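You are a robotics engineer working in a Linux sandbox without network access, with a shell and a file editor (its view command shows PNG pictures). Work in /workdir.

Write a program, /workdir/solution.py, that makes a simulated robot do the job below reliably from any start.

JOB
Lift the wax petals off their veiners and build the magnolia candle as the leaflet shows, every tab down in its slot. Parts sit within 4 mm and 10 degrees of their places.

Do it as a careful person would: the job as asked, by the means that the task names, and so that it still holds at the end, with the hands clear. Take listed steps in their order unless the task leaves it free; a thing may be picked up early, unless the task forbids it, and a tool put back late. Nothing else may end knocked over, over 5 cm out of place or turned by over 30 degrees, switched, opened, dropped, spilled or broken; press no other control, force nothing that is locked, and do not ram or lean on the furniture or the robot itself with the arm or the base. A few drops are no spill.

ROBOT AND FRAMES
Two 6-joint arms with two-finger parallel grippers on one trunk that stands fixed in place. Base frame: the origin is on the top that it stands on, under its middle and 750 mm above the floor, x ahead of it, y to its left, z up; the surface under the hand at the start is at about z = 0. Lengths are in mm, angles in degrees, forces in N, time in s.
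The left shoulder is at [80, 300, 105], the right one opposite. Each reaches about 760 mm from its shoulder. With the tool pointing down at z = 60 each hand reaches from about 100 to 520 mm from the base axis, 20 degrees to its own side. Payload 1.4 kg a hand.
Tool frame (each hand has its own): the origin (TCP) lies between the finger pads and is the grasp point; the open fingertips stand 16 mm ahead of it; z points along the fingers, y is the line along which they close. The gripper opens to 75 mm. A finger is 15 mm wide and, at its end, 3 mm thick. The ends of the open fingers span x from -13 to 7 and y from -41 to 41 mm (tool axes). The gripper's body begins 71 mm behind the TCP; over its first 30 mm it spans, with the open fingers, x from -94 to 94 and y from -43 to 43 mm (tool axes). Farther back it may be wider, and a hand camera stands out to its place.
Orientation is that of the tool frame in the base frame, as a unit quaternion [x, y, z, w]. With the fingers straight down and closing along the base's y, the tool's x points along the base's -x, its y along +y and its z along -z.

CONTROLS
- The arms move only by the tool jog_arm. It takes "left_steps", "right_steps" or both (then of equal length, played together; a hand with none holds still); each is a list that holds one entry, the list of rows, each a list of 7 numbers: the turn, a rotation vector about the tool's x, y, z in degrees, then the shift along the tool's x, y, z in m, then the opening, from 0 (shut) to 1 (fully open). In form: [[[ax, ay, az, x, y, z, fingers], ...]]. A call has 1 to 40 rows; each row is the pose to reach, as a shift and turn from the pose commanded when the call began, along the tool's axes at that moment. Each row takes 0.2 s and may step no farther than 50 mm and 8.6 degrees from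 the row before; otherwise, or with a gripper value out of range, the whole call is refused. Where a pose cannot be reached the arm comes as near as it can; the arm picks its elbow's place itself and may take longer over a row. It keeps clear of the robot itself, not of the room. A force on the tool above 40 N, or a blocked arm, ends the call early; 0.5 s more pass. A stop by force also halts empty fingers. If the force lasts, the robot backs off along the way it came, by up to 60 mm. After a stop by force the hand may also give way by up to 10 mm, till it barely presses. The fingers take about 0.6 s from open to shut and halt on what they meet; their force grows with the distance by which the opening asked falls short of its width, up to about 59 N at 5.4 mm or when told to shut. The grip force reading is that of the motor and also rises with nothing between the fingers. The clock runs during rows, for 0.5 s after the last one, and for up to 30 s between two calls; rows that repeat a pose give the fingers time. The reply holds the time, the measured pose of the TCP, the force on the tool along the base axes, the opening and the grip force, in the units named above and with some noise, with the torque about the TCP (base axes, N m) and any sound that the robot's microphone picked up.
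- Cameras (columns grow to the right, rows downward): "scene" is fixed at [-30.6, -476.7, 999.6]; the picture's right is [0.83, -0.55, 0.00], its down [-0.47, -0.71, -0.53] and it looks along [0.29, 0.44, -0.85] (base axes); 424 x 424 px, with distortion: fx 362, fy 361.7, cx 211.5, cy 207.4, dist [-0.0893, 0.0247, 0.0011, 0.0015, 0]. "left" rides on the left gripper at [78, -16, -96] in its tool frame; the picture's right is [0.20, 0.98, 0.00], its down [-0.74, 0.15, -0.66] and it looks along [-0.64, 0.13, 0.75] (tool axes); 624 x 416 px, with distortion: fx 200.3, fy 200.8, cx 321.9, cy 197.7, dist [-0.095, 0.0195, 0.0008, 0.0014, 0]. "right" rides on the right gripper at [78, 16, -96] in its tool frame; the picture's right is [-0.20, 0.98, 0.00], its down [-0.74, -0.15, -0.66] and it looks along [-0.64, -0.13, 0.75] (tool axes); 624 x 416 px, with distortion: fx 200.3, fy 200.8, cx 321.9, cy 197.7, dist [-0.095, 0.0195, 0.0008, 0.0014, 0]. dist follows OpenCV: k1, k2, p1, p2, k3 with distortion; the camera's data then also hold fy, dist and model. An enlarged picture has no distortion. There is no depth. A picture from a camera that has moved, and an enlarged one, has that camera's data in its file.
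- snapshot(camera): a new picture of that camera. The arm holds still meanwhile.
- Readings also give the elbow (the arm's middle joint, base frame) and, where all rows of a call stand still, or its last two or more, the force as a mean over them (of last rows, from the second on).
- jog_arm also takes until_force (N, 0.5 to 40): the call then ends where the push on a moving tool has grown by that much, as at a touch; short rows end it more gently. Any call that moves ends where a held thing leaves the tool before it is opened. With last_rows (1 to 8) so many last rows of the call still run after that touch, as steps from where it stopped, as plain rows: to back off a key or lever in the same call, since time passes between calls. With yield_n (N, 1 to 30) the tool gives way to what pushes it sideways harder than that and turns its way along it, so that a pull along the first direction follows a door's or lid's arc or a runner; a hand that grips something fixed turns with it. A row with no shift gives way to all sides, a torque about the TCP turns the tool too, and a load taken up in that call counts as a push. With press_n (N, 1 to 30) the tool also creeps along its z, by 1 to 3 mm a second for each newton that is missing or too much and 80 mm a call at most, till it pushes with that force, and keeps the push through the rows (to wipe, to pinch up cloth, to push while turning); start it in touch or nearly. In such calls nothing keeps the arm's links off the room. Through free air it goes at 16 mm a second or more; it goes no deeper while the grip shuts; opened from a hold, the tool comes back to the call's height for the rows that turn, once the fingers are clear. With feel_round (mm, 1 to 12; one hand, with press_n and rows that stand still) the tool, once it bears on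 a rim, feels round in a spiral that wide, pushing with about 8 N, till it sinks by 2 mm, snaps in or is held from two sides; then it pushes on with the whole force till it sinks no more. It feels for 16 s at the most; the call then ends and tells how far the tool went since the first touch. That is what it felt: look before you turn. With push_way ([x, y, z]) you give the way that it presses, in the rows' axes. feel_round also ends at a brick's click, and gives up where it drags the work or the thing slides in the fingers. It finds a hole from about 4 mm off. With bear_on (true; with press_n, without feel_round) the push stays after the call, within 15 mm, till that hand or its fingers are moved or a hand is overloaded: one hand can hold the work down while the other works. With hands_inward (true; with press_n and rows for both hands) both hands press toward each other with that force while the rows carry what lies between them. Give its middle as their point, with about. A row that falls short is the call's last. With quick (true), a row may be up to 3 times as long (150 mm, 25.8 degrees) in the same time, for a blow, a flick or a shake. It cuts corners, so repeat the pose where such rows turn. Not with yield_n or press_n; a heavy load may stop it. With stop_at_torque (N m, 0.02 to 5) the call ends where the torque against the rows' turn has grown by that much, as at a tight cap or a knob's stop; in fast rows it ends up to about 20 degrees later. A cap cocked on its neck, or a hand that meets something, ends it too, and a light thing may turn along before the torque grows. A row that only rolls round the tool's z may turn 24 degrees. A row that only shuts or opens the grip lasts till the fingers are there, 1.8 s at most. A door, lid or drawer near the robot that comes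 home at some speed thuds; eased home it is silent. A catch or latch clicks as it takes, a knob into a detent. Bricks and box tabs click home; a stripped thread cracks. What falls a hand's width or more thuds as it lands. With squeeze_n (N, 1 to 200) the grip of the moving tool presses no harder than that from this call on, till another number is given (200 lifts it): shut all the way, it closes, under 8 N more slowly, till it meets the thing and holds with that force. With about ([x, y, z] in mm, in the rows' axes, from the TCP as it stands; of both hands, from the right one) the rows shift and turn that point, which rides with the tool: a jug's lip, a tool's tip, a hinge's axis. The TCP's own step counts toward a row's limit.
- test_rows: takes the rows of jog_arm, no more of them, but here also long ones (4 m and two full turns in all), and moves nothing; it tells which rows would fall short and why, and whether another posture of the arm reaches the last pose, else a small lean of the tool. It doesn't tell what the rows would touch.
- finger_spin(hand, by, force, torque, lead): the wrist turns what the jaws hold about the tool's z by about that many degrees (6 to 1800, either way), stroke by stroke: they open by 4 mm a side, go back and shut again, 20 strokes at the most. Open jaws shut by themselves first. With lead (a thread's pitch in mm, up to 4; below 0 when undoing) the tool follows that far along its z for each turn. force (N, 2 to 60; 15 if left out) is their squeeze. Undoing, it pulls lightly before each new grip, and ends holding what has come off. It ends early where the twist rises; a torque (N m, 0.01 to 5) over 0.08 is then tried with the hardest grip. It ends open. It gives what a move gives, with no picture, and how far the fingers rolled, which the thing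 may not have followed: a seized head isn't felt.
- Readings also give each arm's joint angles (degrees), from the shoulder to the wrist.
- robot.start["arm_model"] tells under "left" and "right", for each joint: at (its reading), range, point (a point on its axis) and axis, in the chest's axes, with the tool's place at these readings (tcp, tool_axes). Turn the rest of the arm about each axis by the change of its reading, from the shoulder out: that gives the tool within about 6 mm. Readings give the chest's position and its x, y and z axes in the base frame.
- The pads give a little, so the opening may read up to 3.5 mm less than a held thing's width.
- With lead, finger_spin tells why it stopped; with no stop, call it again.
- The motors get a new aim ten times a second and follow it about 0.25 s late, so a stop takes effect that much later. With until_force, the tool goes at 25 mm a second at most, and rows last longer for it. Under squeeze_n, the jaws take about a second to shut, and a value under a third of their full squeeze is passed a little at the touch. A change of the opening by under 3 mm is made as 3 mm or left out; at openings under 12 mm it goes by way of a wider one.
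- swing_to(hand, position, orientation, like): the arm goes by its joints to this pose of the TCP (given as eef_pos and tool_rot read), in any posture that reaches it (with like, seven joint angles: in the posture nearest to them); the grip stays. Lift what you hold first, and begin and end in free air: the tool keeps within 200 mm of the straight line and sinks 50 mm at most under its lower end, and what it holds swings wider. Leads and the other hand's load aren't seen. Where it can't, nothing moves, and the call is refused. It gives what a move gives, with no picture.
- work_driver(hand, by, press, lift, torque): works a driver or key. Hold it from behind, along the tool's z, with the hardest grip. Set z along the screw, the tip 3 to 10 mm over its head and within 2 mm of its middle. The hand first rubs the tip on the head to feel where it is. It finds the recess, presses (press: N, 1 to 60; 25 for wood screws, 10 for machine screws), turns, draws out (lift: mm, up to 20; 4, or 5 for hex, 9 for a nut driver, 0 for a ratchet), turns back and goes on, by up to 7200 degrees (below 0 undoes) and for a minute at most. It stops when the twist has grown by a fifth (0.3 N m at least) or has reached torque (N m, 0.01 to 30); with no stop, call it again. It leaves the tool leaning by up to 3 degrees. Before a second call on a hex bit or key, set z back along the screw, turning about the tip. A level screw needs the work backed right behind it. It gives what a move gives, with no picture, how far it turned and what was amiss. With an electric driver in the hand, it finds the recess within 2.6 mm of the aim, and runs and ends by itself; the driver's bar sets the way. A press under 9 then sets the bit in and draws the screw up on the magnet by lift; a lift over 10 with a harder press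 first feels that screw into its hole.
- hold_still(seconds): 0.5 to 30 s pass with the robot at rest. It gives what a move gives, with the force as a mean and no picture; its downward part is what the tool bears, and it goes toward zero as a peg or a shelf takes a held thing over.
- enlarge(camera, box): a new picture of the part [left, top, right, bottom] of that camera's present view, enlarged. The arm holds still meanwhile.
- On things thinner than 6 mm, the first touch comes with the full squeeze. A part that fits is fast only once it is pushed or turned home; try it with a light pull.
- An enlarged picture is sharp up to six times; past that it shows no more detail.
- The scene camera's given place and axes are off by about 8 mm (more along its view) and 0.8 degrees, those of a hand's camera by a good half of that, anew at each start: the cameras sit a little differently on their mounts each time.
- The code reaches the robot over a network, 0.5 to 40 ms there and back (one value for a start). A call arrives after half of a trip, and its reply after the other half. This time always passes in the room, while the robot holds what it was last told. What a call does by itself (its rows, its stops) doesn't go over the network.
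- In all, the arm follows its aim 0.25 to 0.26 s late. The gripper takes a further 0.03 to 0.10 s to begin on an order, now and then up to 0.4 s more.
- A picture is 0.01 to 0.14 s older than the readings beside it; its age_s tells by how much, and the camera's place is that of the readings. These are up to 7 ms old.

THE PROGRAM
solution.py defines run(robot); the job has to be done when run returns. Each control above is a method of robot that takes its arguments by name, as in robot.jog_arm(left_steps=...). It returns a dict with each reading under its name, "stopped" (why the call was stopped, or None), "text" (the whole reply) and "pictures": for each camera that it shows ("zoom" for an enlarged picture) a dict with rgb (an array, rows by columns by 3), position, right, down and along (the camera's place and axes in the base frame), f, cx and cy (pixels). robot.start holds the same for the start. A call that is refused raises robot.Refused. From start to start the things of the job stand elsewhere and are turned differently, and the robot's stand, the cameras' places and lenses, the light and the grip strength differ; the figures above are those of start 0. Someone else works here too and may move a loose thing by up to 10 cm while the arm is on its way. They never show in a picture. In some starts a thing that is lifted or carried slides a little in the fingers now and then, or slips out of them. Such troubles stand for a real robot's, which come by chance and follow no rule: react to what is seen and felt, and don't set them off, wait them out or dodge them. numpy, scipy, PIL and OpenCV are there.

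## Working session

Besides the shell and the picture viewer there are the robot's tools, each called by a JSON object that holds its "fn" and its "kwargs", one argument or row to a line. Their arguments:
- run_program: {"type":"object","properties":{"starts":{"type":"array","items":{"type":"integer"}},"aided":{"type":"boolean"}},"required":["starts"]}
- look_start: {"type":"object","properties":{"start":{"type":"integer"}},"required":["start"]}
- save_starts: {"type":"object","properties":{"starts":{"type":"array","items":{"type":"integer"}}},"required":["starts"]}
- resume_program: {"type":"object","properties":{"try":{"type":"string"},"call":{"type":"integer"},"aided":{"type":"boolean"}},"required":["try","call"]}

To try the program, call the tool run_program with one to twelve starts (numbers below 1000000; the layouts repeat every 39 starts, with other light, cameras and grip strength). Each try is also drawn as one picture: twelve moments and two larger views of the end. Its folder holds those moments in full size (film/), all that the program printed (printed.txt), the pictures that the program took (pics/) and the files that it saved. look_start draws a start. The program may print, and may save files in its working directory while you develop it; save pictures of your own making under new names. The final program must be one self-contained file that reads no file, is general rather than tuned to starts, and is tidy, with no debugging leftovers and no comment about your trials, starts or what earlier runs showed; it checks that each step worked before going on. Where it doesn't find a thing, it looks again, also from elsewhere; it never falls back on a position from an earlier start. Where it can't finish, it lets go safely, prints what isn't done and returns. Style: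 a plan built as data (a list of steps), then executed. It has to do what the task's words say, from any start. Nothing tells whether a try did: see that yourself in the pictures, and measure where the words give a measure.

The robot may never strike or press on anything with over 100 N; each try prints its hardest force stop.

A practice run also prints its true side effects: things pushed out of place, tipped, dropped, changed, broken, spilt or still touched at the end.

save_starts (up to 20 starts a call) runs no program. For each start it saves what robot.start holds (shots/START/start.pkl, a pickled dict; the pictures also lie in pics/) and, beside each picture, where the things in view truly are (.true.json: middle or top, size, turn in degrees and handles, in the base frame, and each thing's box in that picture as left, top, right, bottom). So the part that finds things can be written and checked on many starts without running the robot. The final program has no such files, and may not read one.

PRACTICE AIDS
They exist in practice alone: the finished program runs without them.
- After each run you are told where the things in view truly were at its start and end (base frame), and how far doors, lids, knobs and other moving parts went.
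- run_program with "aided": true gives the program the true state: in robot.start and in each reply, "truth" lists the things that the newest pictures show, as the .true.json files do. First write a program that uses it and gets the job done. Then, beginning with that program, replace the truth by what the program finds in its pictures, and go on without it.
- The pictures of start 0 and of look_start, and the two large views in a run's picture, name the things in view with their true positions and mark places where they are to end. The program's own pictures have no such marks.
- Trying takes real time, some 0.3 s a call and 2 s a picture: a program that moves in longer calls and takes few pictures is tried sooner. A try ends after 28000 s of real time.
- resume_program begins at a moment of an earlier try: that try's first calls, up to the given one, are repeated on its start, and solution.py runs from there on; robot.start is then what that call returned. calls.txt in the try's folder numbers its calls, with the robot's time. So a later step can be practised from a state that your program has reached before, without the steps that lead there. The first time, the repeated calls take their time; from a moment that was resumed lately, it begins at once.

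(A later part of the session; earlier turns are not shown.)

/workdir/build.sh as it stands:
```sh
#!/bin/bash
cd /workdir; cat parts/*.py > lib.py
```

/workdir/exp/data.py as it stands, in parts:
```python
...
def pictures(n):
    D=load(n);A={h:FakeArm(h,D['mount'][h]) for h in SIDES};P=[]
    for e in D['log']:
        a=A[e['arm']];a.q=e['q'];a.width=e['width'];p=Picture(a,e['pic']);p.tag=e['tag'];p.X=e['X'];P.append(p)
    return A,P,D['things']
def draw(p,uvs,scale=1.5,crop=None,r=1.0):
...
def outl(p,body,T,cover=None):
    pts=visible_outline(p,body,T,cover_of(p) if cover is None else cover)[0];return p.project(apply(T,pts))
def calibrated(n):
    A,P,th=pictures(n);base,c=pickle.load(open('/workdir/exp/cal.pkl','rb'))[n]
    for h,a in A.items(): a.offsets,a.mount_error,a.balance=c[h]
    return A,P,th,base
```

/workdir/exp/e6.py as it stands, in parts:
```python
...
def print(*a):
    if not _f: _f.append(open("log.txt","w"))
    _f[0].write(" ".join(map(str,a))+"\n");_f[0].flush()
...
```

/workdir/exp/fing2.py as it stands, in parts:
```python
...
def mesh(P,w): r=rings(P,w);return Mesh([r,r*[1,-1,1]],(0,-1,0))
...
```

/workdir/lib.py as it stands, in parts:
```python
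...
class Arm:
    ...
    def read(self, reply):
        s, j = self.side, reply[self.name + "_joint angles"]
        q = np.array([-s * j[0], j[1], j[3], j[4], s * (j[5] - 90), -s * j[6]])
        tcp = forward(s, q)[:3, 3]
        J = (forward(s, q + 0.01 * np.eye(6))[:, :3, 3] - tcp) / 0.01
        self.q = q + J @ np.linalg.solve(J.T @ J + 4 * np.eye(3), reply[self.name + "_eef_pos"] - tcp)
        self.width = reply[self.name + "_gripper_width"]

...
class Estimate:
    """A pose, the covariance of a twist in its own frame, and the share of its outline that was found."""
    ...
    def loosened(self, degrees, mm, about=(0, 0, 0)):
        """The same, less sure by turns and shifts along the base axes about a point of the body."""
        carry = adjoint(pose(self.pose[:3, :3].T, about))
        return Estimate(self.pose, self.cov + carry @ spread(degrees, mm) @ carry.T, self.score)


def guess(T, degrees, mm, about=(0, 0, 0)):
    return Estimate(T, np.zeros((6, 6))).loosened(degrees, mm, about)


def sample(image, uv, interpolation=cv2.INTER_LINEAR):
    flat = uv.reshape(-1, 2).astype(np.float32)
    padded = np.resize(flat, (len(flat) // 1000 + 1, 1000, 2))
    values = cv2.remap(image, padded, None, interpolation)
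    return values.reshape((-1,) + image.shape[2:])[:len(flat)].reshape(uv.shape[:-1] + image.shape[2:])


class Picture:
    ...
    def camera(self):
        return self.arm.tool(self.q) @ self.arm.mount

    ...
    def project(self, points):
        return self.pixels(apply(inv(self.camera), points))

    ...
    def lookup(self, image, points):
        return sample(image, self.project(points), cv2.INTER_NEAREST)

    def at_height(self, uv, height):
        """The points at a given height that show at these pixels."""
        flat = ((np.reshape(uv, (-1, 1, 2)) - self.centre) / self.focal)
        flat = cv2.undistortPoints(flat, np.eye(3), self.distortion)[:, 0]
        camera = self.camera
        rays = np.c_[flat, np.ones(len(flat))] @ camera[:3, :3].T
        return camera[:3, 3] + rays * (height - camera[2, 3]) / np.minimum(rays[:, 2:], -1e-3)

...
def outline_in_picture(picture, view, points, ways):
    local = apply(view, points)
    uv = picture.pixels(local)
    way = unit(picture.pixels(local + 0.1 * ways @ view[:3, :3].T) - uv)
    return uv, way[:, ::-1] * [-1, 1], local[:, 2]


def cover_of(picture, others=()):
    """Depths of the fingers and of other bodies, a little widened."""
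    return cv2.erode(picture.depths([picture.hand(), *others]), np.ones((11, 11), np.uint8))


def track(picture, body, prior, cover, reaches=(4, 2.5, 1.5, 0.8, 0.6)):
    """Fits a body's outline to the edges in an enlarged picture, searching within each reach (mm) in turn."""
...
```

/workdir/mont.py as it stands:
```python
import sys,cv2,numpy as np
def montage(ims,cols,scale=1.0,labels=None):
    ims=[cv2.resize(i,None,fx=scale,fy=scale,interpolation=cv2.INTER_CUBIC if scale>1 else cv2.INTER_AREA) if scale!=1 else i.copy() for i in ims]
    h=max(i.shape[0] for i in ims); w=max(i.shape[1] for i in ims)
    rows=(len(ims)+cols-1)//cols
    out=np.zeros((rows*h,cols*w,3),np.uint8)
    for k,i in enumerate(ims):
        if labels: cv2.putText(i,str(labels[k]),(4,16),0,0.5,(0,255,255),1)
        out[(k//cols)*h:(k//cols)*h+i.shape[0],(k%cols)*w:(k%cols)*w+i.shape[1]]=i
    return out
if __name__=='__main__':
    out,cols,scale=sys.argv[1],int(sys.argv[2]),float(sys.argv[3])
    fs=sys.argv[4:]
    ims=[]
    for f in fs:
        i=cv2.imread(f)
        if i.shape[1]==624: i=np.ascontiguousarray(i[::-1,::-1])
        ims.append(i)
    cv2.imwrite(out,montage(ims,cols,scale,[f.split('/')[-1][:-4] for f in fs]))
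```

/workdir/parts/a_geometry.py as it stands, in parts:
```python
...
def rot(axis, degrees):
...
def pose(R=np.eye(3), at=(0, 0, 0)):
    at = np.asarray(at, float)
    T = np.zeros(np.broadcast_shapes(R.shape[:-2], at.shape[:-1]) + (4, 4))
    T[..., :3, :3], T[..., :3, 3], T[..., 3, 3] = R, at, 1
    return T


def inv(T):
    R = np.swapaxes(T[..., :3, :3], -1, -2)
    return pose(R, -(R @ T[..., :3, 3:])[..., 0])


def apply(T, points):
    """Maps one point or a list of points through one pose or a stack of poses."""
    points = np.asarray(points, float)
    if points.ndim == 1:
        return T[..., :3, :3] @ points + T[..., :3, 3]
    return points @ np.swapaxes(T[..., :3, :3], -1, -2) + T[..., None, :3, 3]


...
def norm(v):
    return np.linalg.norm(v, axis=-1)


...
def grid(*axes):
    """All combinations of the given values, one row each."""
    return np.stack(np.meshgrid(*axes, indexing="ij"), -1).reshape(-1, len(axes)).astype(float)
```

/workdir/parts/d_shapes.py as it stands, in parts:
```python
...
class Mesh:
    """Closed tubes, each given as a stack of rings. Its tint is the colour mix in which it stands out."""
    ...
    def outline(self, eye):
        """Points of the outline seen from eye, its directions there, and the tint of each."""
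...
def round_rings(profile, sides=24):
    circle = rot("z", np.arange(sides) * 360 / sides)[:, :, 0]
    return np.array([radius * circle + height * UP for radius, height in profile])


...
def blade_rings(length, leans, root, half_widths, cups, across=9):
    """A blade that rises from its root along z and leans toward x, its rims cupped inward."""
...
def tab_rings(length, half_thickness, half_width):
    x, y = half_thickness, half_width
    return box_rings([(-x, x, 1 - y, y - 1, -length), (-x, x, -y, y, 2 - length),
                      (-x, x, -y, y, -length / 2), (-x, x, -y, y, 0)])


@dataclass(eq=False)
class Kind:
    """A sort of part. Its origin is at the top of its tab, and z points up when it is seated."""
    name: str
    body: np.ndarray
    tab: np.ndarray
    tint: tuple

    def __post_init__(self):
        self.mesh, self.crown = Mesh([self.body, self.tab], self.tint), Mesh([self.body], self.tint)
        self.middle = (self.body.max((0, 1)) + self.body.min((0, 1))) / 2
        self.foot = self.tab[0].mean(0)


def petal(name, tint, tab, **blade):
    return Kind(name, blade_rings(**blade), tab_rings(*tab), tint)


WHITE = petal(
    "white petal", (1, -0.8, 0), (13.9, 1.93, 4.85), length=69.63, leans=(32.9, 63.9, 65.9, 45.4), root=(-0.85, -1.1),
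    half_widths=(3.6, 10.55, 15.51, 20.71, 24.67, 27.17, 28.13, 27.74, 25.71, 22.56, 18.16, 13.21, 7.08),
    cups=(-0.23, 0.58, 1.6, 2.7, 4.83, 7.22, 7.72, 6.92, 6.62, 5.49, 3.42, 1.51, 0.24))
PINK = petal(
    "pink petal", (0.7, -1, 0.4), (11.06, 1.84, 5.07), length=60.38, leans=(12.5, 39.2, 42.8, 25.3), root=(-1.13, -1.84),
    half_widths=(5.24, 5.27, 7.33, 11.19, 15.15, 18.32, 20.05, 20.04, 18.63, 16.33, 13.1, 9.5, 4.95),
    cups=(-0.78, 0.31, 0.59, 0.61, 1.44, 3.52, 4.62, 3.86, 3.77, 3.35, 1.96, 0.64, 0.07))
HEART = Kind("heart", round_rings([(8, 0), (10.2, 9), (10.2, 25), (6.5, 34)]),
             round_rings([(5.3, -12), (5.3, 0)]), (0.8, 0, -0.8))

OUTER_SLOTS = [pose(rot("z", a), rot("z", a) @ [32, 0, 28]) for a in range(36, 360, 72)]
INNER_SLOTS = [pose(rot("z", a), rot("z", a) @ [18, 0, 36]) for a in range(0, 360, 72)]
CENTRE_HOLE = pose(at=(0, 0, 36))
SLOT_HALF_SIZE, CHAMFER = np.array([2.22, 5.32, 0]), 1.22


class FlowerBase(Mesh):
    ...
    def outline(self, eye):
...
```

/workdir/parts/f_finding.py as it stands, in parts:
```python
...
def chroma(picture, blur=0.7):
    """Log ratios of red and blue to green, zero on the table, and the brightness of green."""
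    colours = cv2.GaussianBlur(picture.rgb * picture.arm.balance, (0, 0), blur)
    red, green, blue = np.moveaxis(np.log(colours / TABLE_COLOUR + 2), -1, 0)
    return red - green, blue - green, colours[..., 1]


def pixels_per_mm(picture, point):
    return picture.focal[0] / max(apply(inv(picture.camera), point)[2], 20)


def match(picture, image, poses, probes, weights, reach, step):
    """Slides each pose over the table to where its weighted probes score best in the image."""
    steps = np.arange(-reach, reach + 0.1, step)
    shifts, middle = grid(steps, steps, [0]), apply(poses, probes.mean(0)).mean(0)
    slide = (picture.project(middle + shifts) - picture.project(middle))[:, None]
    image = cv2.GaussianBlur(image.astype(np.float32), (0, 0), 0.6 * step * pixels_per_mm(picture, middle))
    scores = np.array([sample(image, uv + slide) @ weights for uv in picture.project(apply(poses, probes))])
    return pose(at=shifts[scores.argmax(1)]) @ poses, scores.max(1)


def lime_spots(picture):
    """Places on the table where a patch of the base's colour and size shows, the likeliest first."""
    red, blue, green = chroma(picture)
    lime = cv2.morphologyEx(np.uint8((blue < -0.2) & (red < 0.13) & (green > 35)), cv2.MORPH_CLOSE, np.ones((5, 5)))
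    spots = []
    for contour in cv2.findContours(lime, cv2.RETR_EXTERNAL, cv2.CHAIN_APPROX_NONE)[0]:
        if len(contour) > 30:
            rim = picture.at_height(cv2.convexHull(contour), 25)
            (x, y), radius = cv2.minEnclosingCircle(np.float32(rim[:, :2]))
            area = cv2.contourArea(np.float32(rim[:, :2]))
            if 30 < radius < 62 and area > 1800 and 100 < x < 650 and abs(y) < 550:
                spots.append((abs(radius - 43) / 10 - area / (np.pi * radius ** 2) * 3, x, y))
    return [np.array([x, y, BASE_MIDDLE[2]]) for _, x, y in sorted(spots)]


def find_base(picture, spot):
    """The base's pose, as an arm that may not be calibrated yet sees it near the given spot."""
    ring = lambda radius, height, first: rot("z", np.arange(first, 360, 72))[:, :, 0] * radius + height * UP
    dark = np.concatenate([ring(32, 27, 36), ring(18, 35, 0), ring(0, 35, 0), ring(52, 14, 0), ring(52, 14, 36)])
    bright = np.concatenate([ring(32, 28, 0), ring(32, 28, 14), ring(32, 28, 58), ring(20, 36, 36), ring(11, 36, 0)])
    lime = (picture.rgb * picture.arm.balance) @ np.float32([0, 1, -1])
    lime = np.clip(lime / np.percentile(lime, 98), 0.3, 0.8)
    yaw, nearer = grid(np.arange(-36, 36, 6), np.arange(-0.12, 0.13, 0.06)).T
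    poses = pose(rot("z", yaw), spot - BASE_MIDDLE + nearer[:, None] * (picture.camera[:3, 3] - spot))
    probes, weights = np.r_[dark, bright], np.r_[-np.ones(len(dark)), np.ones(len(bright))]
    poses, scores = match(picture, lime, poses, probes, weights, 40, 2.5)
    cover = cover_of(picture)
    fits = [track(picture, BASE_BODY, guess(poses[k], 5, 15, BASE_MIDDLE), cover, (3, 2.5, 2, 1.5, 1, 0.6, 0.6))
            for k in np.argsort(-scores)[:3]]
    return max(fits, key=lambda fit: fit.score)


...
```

View /workdir/v/a.png

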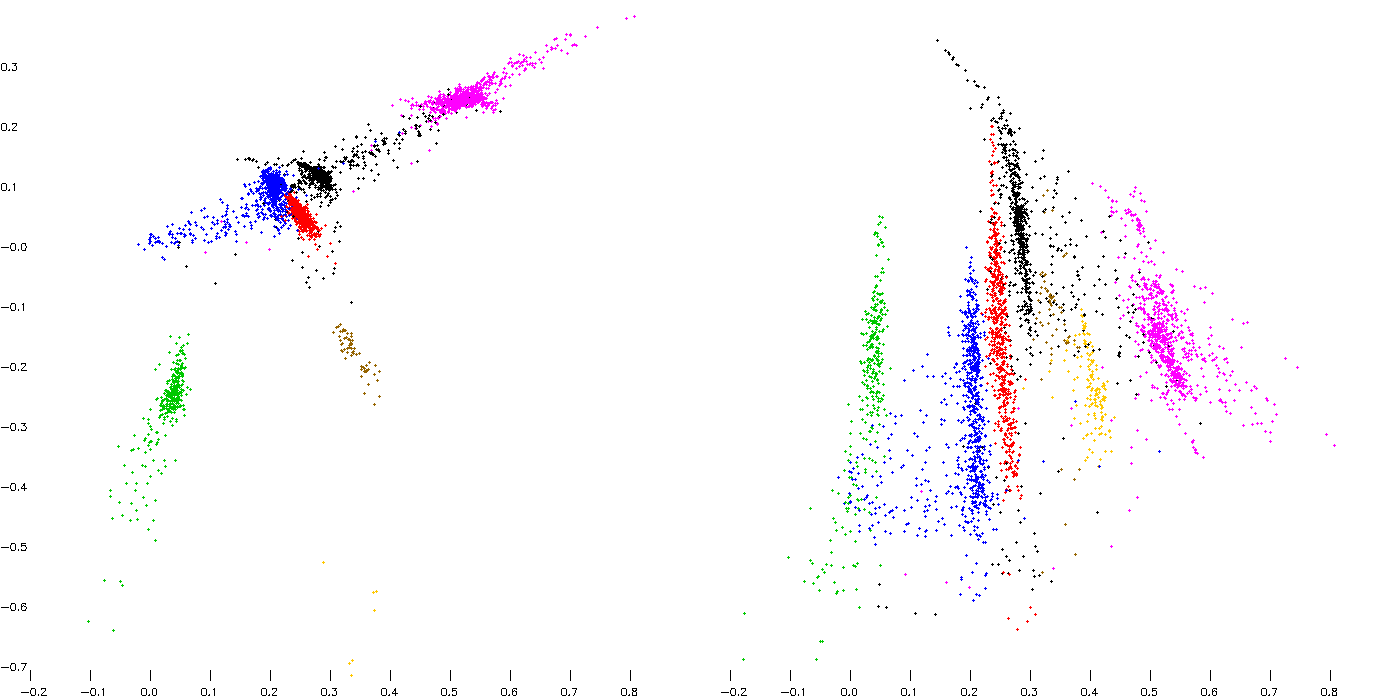

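```bash
cd /workdir; python3 - <<'E'
s=open('parts/f_finding.py').read()
a=s.index("def match(");b=s.index("def lime_spots")
s=s[:a]+'''def match(picture, image, poses, probes, reach, step):
    """Slides each pose over the table to where its probes, (pixels, weights), score best in the image."""
    steps = np.arange(-reach, reach + 0.1, step)
    shifts, middle = grid(steps, steps, [0]), poses[:, :3, 3].mean(0)
    slide = (picture.project(middle + shifts) - picture.project(middle))[:, None]
    image = cv2.GaussianBlur(image.astype(np.float32), (0, 0), 0.6 * step * pixels_per_mm(picture, middle))
    scores = np.array([sample(image, uv + slide) @ weights for uv, weights in probes])
    return pose(at=shifts[scores.argmax(1)]) @ poses, scores.max(1)


'''+s[b:]
s=s.replace('''    probes, weights = np.r_[dark, bright], np.r_[-np.ones(len(dark)), np.ones(len(bright))]
    poses, scores = match(picture, lime, poses, probes, weights, 40, 2.5)
''','''    weights = np.r_[-np.ones(len(dark)), np.ones(len(bright))]
    probes = [(uv, weights) for uv in picture.project(apply(poses, np.r_[dark, bright]))]
    poses, scores = match(picture, lime, poses, probes, 40, 2.5)
''').replace("blue < -0.2) & (red < 0.13)","blue < -0.13) & (red < 0.12)")
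s+='''

def colour_masks(picture):
    """Pixels of each kind's colour. A white petal may blush at its root and fade to cream at its tip."""
    red, blue, green = chroma(picture)
    lit = green > 55
    pink = lit & (red > 0.41) & (blue > 0.17)
    return {WHITE: (green > 85) & (red + blue > 0.36) & (blue > 0.07) & ~pink, PINK: pink,
            HEART: lit & (red > 0.22) & (blue < -0.42)}


def likeness(picture, kind):
    """How well each pixel suits the kind, from 0 to 1."""
    red, blue, green = chroma(picture)
    if kind is HEART:
        return np.clip((red - blue - 0.55) / 0.3, 0, 1)
    if kind is PINK:
        return np.clip((red + blue - 0.3) / 0.3, 0, 1)
    pale = np.clip((red - 0.05) / 0.1, 0, 1) * np.clip((blue + 0.08) / 0.06, 0, 1) * np.clip((green - 65) / 30, 0, 1)
    return pale * np.interp(red + blue, [0.32, 0.37, 0.6, 0.75], [0.65, 1, 1, 0.6])


def colour_spots(picture):
    """(kind, place on the table) of every patch that may be a part."""
    spots = []
    for kind, mask in colour_masks(picture).items():
        room = cv2.distanceTransform(cv2.morphologyEx(np.uint8(mask), cv2.MORPH_CLOSE, np.ones((3, 3))), cv2.DIST_L2, 3)
        for _ in range(25):
            _, radius, _, uv = cv2.minMaxLoc(room)
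            if radius < 1.9:
                break
            place = picture.at_height(uv, kind.usual_height)[0]
            scale = pixels_per_mm(picture, place)
            cv2.circle(room, uv, int(max(radius * 1.5, 30 * scale)), 0, -1)
            if 4 < radius / scale < 45 and -60 < place[0] < 720 and abs(place[1]) < 800:
                spots.append((kind, place))
    return spots


def resting(kind, R, middle):
    """Poses with the given orientations that touch the table, their middles over the given place."""
    at = np.r_[middle[:2], 0] - R @ kind.middle
    at[..., 2] = -(kind.mesh.vertices @ R[..., 2, :, None]).min((-1, -2))
    return pose(R, at)


def refit(kind, start, pictures, covers, reaches):
    """Carries an estimate through the pictures in turn, allowing for the arm's error between them."""
    scores = []
    for picture, cover in zip(pictures, covers):
        prior = start.loosened(0.4, 1.2, kind.middle) if scores else start
        start = track(picture, kind.whole, prior, cover, reaches)
        scores.append(start.score)
    return Estimate(start.pose, start.cov, np.mean(scores))


def find_part(kind, place, pictures, others=(), reach=14):
    """The pose of a part of this kind near a place that fits the pictures best, as the last one sees it."""
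    covers, first = [cover_of(picture, others) for picture in pictures], pictures[0]
    eye, image = first.camera[:3, 3], likeness(first, kind)
    best = Estimate(np.eye(4), np.eye(6))
    for attitudes, degrees, mm, enough in (([(kind.rest_tilt, 0)], 1.5, 2.5, 0.8), (kind.other_attitudes, 12, 6, 0)):
        R = np.concatenate([rot("z", np.arange(0, 360, 15 if tilt or kind is not HEART else 360)) @ rot("x", roll)
                            @ rot("y", tilt) for tilt, roll in attitudes])
        poses = resting(kind, R, place)
        middles = apply(poses, kind.middle)
        poses[:, :2, 3] += np.outer((middles[:, 2] - place[2]) / (eye[2] - place[2]), eye[:2] - place[:2])
        probes = []
        for T in poses:
            points, ways, _ = kind.mesh.outline(apply(inv(T), eye))
            uv, normals, depth = outline_in_picture(first, inv(first.camera) @ T, points[::3], ways[::3])
            normals *= 2.2 * first.focal[0] / depth[:, None]
            probes.append((np.r_[uv - normals, uv + normals], np.repeat([1, -0.8], len(uv)) / (len(uv) + 20)))
        poses, scores = match(first, image, poses, probes, reach, 2.5)
        for _ in range(3 if enough else 6):
            T = poses[scores.argmax()]
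            start = guess(T, [degrees, degrees, 12], [8, 8, mm], kind.middle)
            fit = refit(kind, start, pictures, covers, (5, 4, 3, 2, 1.2, 0.7, 0.7))
            fit.score *= np.clip(pictures[-1].lookup(likeness(pictures[-1], kind), apply(fit.pose, kind.inner)).mean() / 0.5, 0, 1)
            best = fit if fit.score > best.score + (0 if enough else 0.02) else best
            scores[np.trace(poses[:, :3, :3] @ T[:3, :3].T, axis1=1, axis2=2) > 2.75] = -9
            if best.score > 0.8 or scores.max() < 0:
                break
        if best.score > enough:
            break
    return best
'''
open('parts/f_finding.py','w').write(s)
s=open('parts/d_shapes.py').read()
a=s.index("@dataclass(eq=False)");b=s.index("OUTER_SLOTS")
s=s[:a]+'''@dataclass(eq=False)
class Kind:
    """A sort of part. Its origin is at the top of its tab, and z points up when it is seated."""
    name: str
    body: np.ndarray
    tab: np.ndarray
    tint: tuple
    rest_tilt: float            # how it tilts about y when it rests on the table
    other_attitudes: list       # (tilt, roll) in which it may be found as well

    def __post_init__(self):
        self.mesh, self.crown = Mesh([self.body, self.tab], self.tint), Mesh([self.body], self.tint)
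        self.whole = [(self.mesh, np.eye(4))]
        self.middle = (self.body.max((0, 1)) + self.body.min((0, 1))) / 2
        self.inner = (self.body[:, ::3] + self.body.mean(1, keepdims=True)).reshape(-1, 3) / 2
        self.foot = self.tab[0].mean(0)
        R = rot("y", self.rest_tilt)
        self.usual_height = R[2] @ self.middle - (self.mesh.vertices @ R[2]).min()


WHITE = Kind("white petal", blade_rings(
    length=69.63, leans=(32.9, 63.9, 65.9, 45.4), root=(-0.85, -1.1),
    half_widths=(3.6, 10.55, 15.51, 20.71, 24.67, 27.17, 28.13, 27.74, 25.71, 22.56, 18.16, 13.21, 7.08),
    cups=(-0.23, 0.58, 1.6, 2.7, 4.83, 7.22, 7.72, 6.92, 6.62, 5.49, 3.42, 1.51, 0.24)),
    tab_rings(13.9, 1.93, 4.85), (1, -0.8, 0), 39.45, [(2, 0), (20, 0), (55, 0), (30, -25), (30, 25)])
PINK = Kind("pink petal", blade_rings(
    length=60.38, leans=(12.5, 39.2, 42.8, 25.3), root=(-1.13, -1.84),
    half_widths=(5.24, 5.27, 7.33, 11.19, 15.15, 18.32, 20.05, 20.04, 18.63, 16.33, 13.1, 9.5, 4.95),
    cups=(-0.78, 0.31, 0.59, 0.61, 1.44, 3.52, 4.62, 3.86, 3.77, 3.35, 1.96, 0.64, 0.07)),
    tab_rings(11.06, 1.84, 5.07), (0.7, -1, 0.4), 59.4, [(2, 0), (40, 0), (75, 0), (50, -25), (50, 25)])
HEART = Kind("heart", round_rings([(8, 0), (10.2, 9), (10.2, 25), (6.5, 34)]),
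             round_rings([(5.3, -12), (5.3, 0)]), (0.8, 0, -0.8), 0, [(90, 0)])

'''+s[b:]
open('parts/d_shapes.py','w').write(s)
E
./build.sh; cat > exp/t4.py <<'E'
from data import *
import sys
ims=[];lab=[];res=[]
for n in (3,4,5,8,10,13):
    A,P,th,base=calibrated(n)
    for i,p in enumerate(P):
        kind=WHITE if 'white' in p.tag else PINK if 'pink' in p.tag else HEART if 'heart' in p.tag else None
        if kind is None or kind.name[0] not in sys.argv[1]: continue
        sp=[s for k,s in colour_spots(p) if (k is kind or kind is WHITE) and norm(s[:2]-p.X[:2])<45]
        if not sp: print(n,i,'no spot');continue
        sp=min(sp,key=lambda s:norm(s[:2]-p.X[:2]));t=[t for t in th if t['centre'][:2]==list(p.X[:2]) and t['name']==p.tag][0]
        t0=time.process_time();f=find_part(kind,sp,[p],reach=20);dt=time.process_time()-t0
        e=Rotation.from_matrix(f.pose[:3,:3]).as_euler('ZYX',degrees=True);low=apply(f.pose,kind.mesh.vertices)[:,2].min()
        res.append((n,i,kind.name,f.pose,f.score,t))
        print(n,i,'%.2f'%f.score,'yaw %4.0f/%4.0f tilt %5.1f/%2d roll %5.1f low %4.1f'%(e[0],t['yaw'],e[1],t['tilt'],e[2],low),'%.2fs'%dt)
        if f.score<0.8 or abs(e[1]-t['tilt'])>4: ims.append(draw(p,[outl(p,kind.whole,f.pose)],1.0,crop=40));lab.append('%d/%d'%(n,i))
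pickle.dump(res,open('exp/fits_%s.pkl'%sys.argv[1],'wb'))
if ims: cv2.imwrite('v/a.png',montage(ims[:20],5,1.0,lab))
E
python3 exp/t4.py w
```

```text
3 2 0.93 yaw  -77/ -77 tilt  39.6/39 roll  -0.3 low -2.1 0.04s
3 7 0.19 yaw  176/   3 tilt  21.2/ 2 roll   5.9 low  2.1 0.25s
3 8 0.89 yaw  121/ 121 tilt  39.2/39 roll   0.1 low  0.4 0.04s
3 34 0.52 yaw  -64/   3 tilt   4.8/ 2 roll  -0.9 low  3.5 0.26s
3 35 0.70 yaw  120/ 121 tilt  40.6/39 roll  -1.1 low -1.5 0.25s
3 36 0.85 yaw  -77/ -77 tilt  39.9/39 roll  -0.4 low -1.2 0.04s
3 41 0.83 yaw   60/  60 tilt  39.7/39 roll   0.3 low -0.9 0.04s
3 43 0.85 yaw   -8/  -7 tilt   3.0/ 2 roll  -0.3 low  4.8 0.24s
3 44 0.81 yaw   60/  60 tilt  40.4/39 roll   0.6 low -1.3 0.04s
4 8 0.91 yaw -107/-104 tilt  27.7/46 roll -40.2 low  1.5 0.18s
4 12 0.89 yaw  -30/ -29 tilt  39.8/39 roll  -0.2 low -0.9 0.04s
4 13 0.95 yaw   -5/  -4 tilt   3.0/ 2 roll   0.2 low  4.2 0.17s
4 16 0.93 yaw   48/  49 tilt  40.4/39 roll   0.4 low -2.2 0.04s
4 17 0.79 yaw -136/-134 tilt  38.8/39 roll  -0.2 low -2.6 0.26s
5 2 0.92 yaw -121/-121 tilt  39.5/39 roll  -0.2 low -0.7 0.04s
5 4 0.92 yaw -121/-121 tilt  39.8/39 roll  -0.6 low -0.2 0.04s
5 5 0.73 yaw    2/   2 tilt   3.4/ 2 roll   0.8 low  5.5 0.27s
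5 6 0.85 yaw  157/ 158 tilt  39.1/39 roll  -0.3 low  1.4 0.04s
5 33 0.88 yaw    1/   2 tilt   2.7/ 2 roll  -0.1 low  1.9 0.26s
5 34 0.89 yaw  166/ 166 tilt  39.3/39 roll   0.8 low -3.6 0.04s
5 38 0.89 yaw   93/  93 tilt  40.0/39 roll   0.6 low -1.1 0.04s
5 39 0.89 yaw  157/ 158 tilt  39.1/39 roll   0.3 low -1.5 0.04s
5 43 0.86 yaw  165/ 166 tilt  38.8/39 roll   0.1 low -5.1 0.04s
8 2 0.97 yaw   -4/  -4 tilt  40.0/39 roll   0.2 low -0.9 0.04s
8 3 0.78 yaw -177/-178 tilt  28.1/28 roll   0.2 low  0.4 0.25s
8 5 0.86 yaw    1/   0 tilt   3.3/ 2 roll   0.5 low  5.3 0.16s
8 6 0.87 yaw -128/-128 tilt  39.4/39 roll  -0.7 low  0.6 0.04s
8 33 0.86 yaw   -4/  -4 tilt  40.3/39 roll   0.2 low -3.1 0.04s
8 34 0.77 yaw    2/   0 tilt   2.5/ 2 roll   0.3 low  2.4 0.25s
8 35 0.72 yaw  180/-178 tilt  27.6/28 roll  -2.2 low -2.5 0.25s
8 36 0.90 yaw   58/  59 tilt  30.9/46 roll -36.9 low -1.7 0.22s
8 40 0.74 yaw -128/-128 tilt  39.8/39 roll  -0.2 low -0.1 0.25s
8 44 0.83 yaw   59/  59 tilt  30.2/46 roll -35.6 low -2.1 0.16s
10 5 0.86 yaw  -66/ -65 tilt  39.0/39 roll  -0.1 low -1.4 0.04s
10 12 0.92 yaw -174/-173 tilt   3.9/ 5 roll   2.1 low  0.5 0.16s
10 14 0.91 yaw  131/ 131 tilt  27.8/28 roll   2.5 low -0.3 0.16s
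10 18 0.80 yaw  -65/ -65 tilt  39.3/39 roll   1.0 low -1.2 0.07s
13 5 0.78 yaw  -52/ -51 tilt  39.1/39 roll  -0.4 low  0.4 0.25s
13 6 0.78 yaw  -77/ -77 tilt  38.8/39 roll  -0.4 low -0.4 0.25s
13 10 0.86 yaw  -96/ -95 tilt  39.5/39 roll  -2.0 low  1.6 0.21s
13 14 0.80 yaw  -89/ -89 tilt  39.6/39 roll  -0.7 low -0.4 0.23s
13 17 0.79 yaw  -77/ -77 tilt  39.7/39 roll   0.3 low  0.4 0.24s
```

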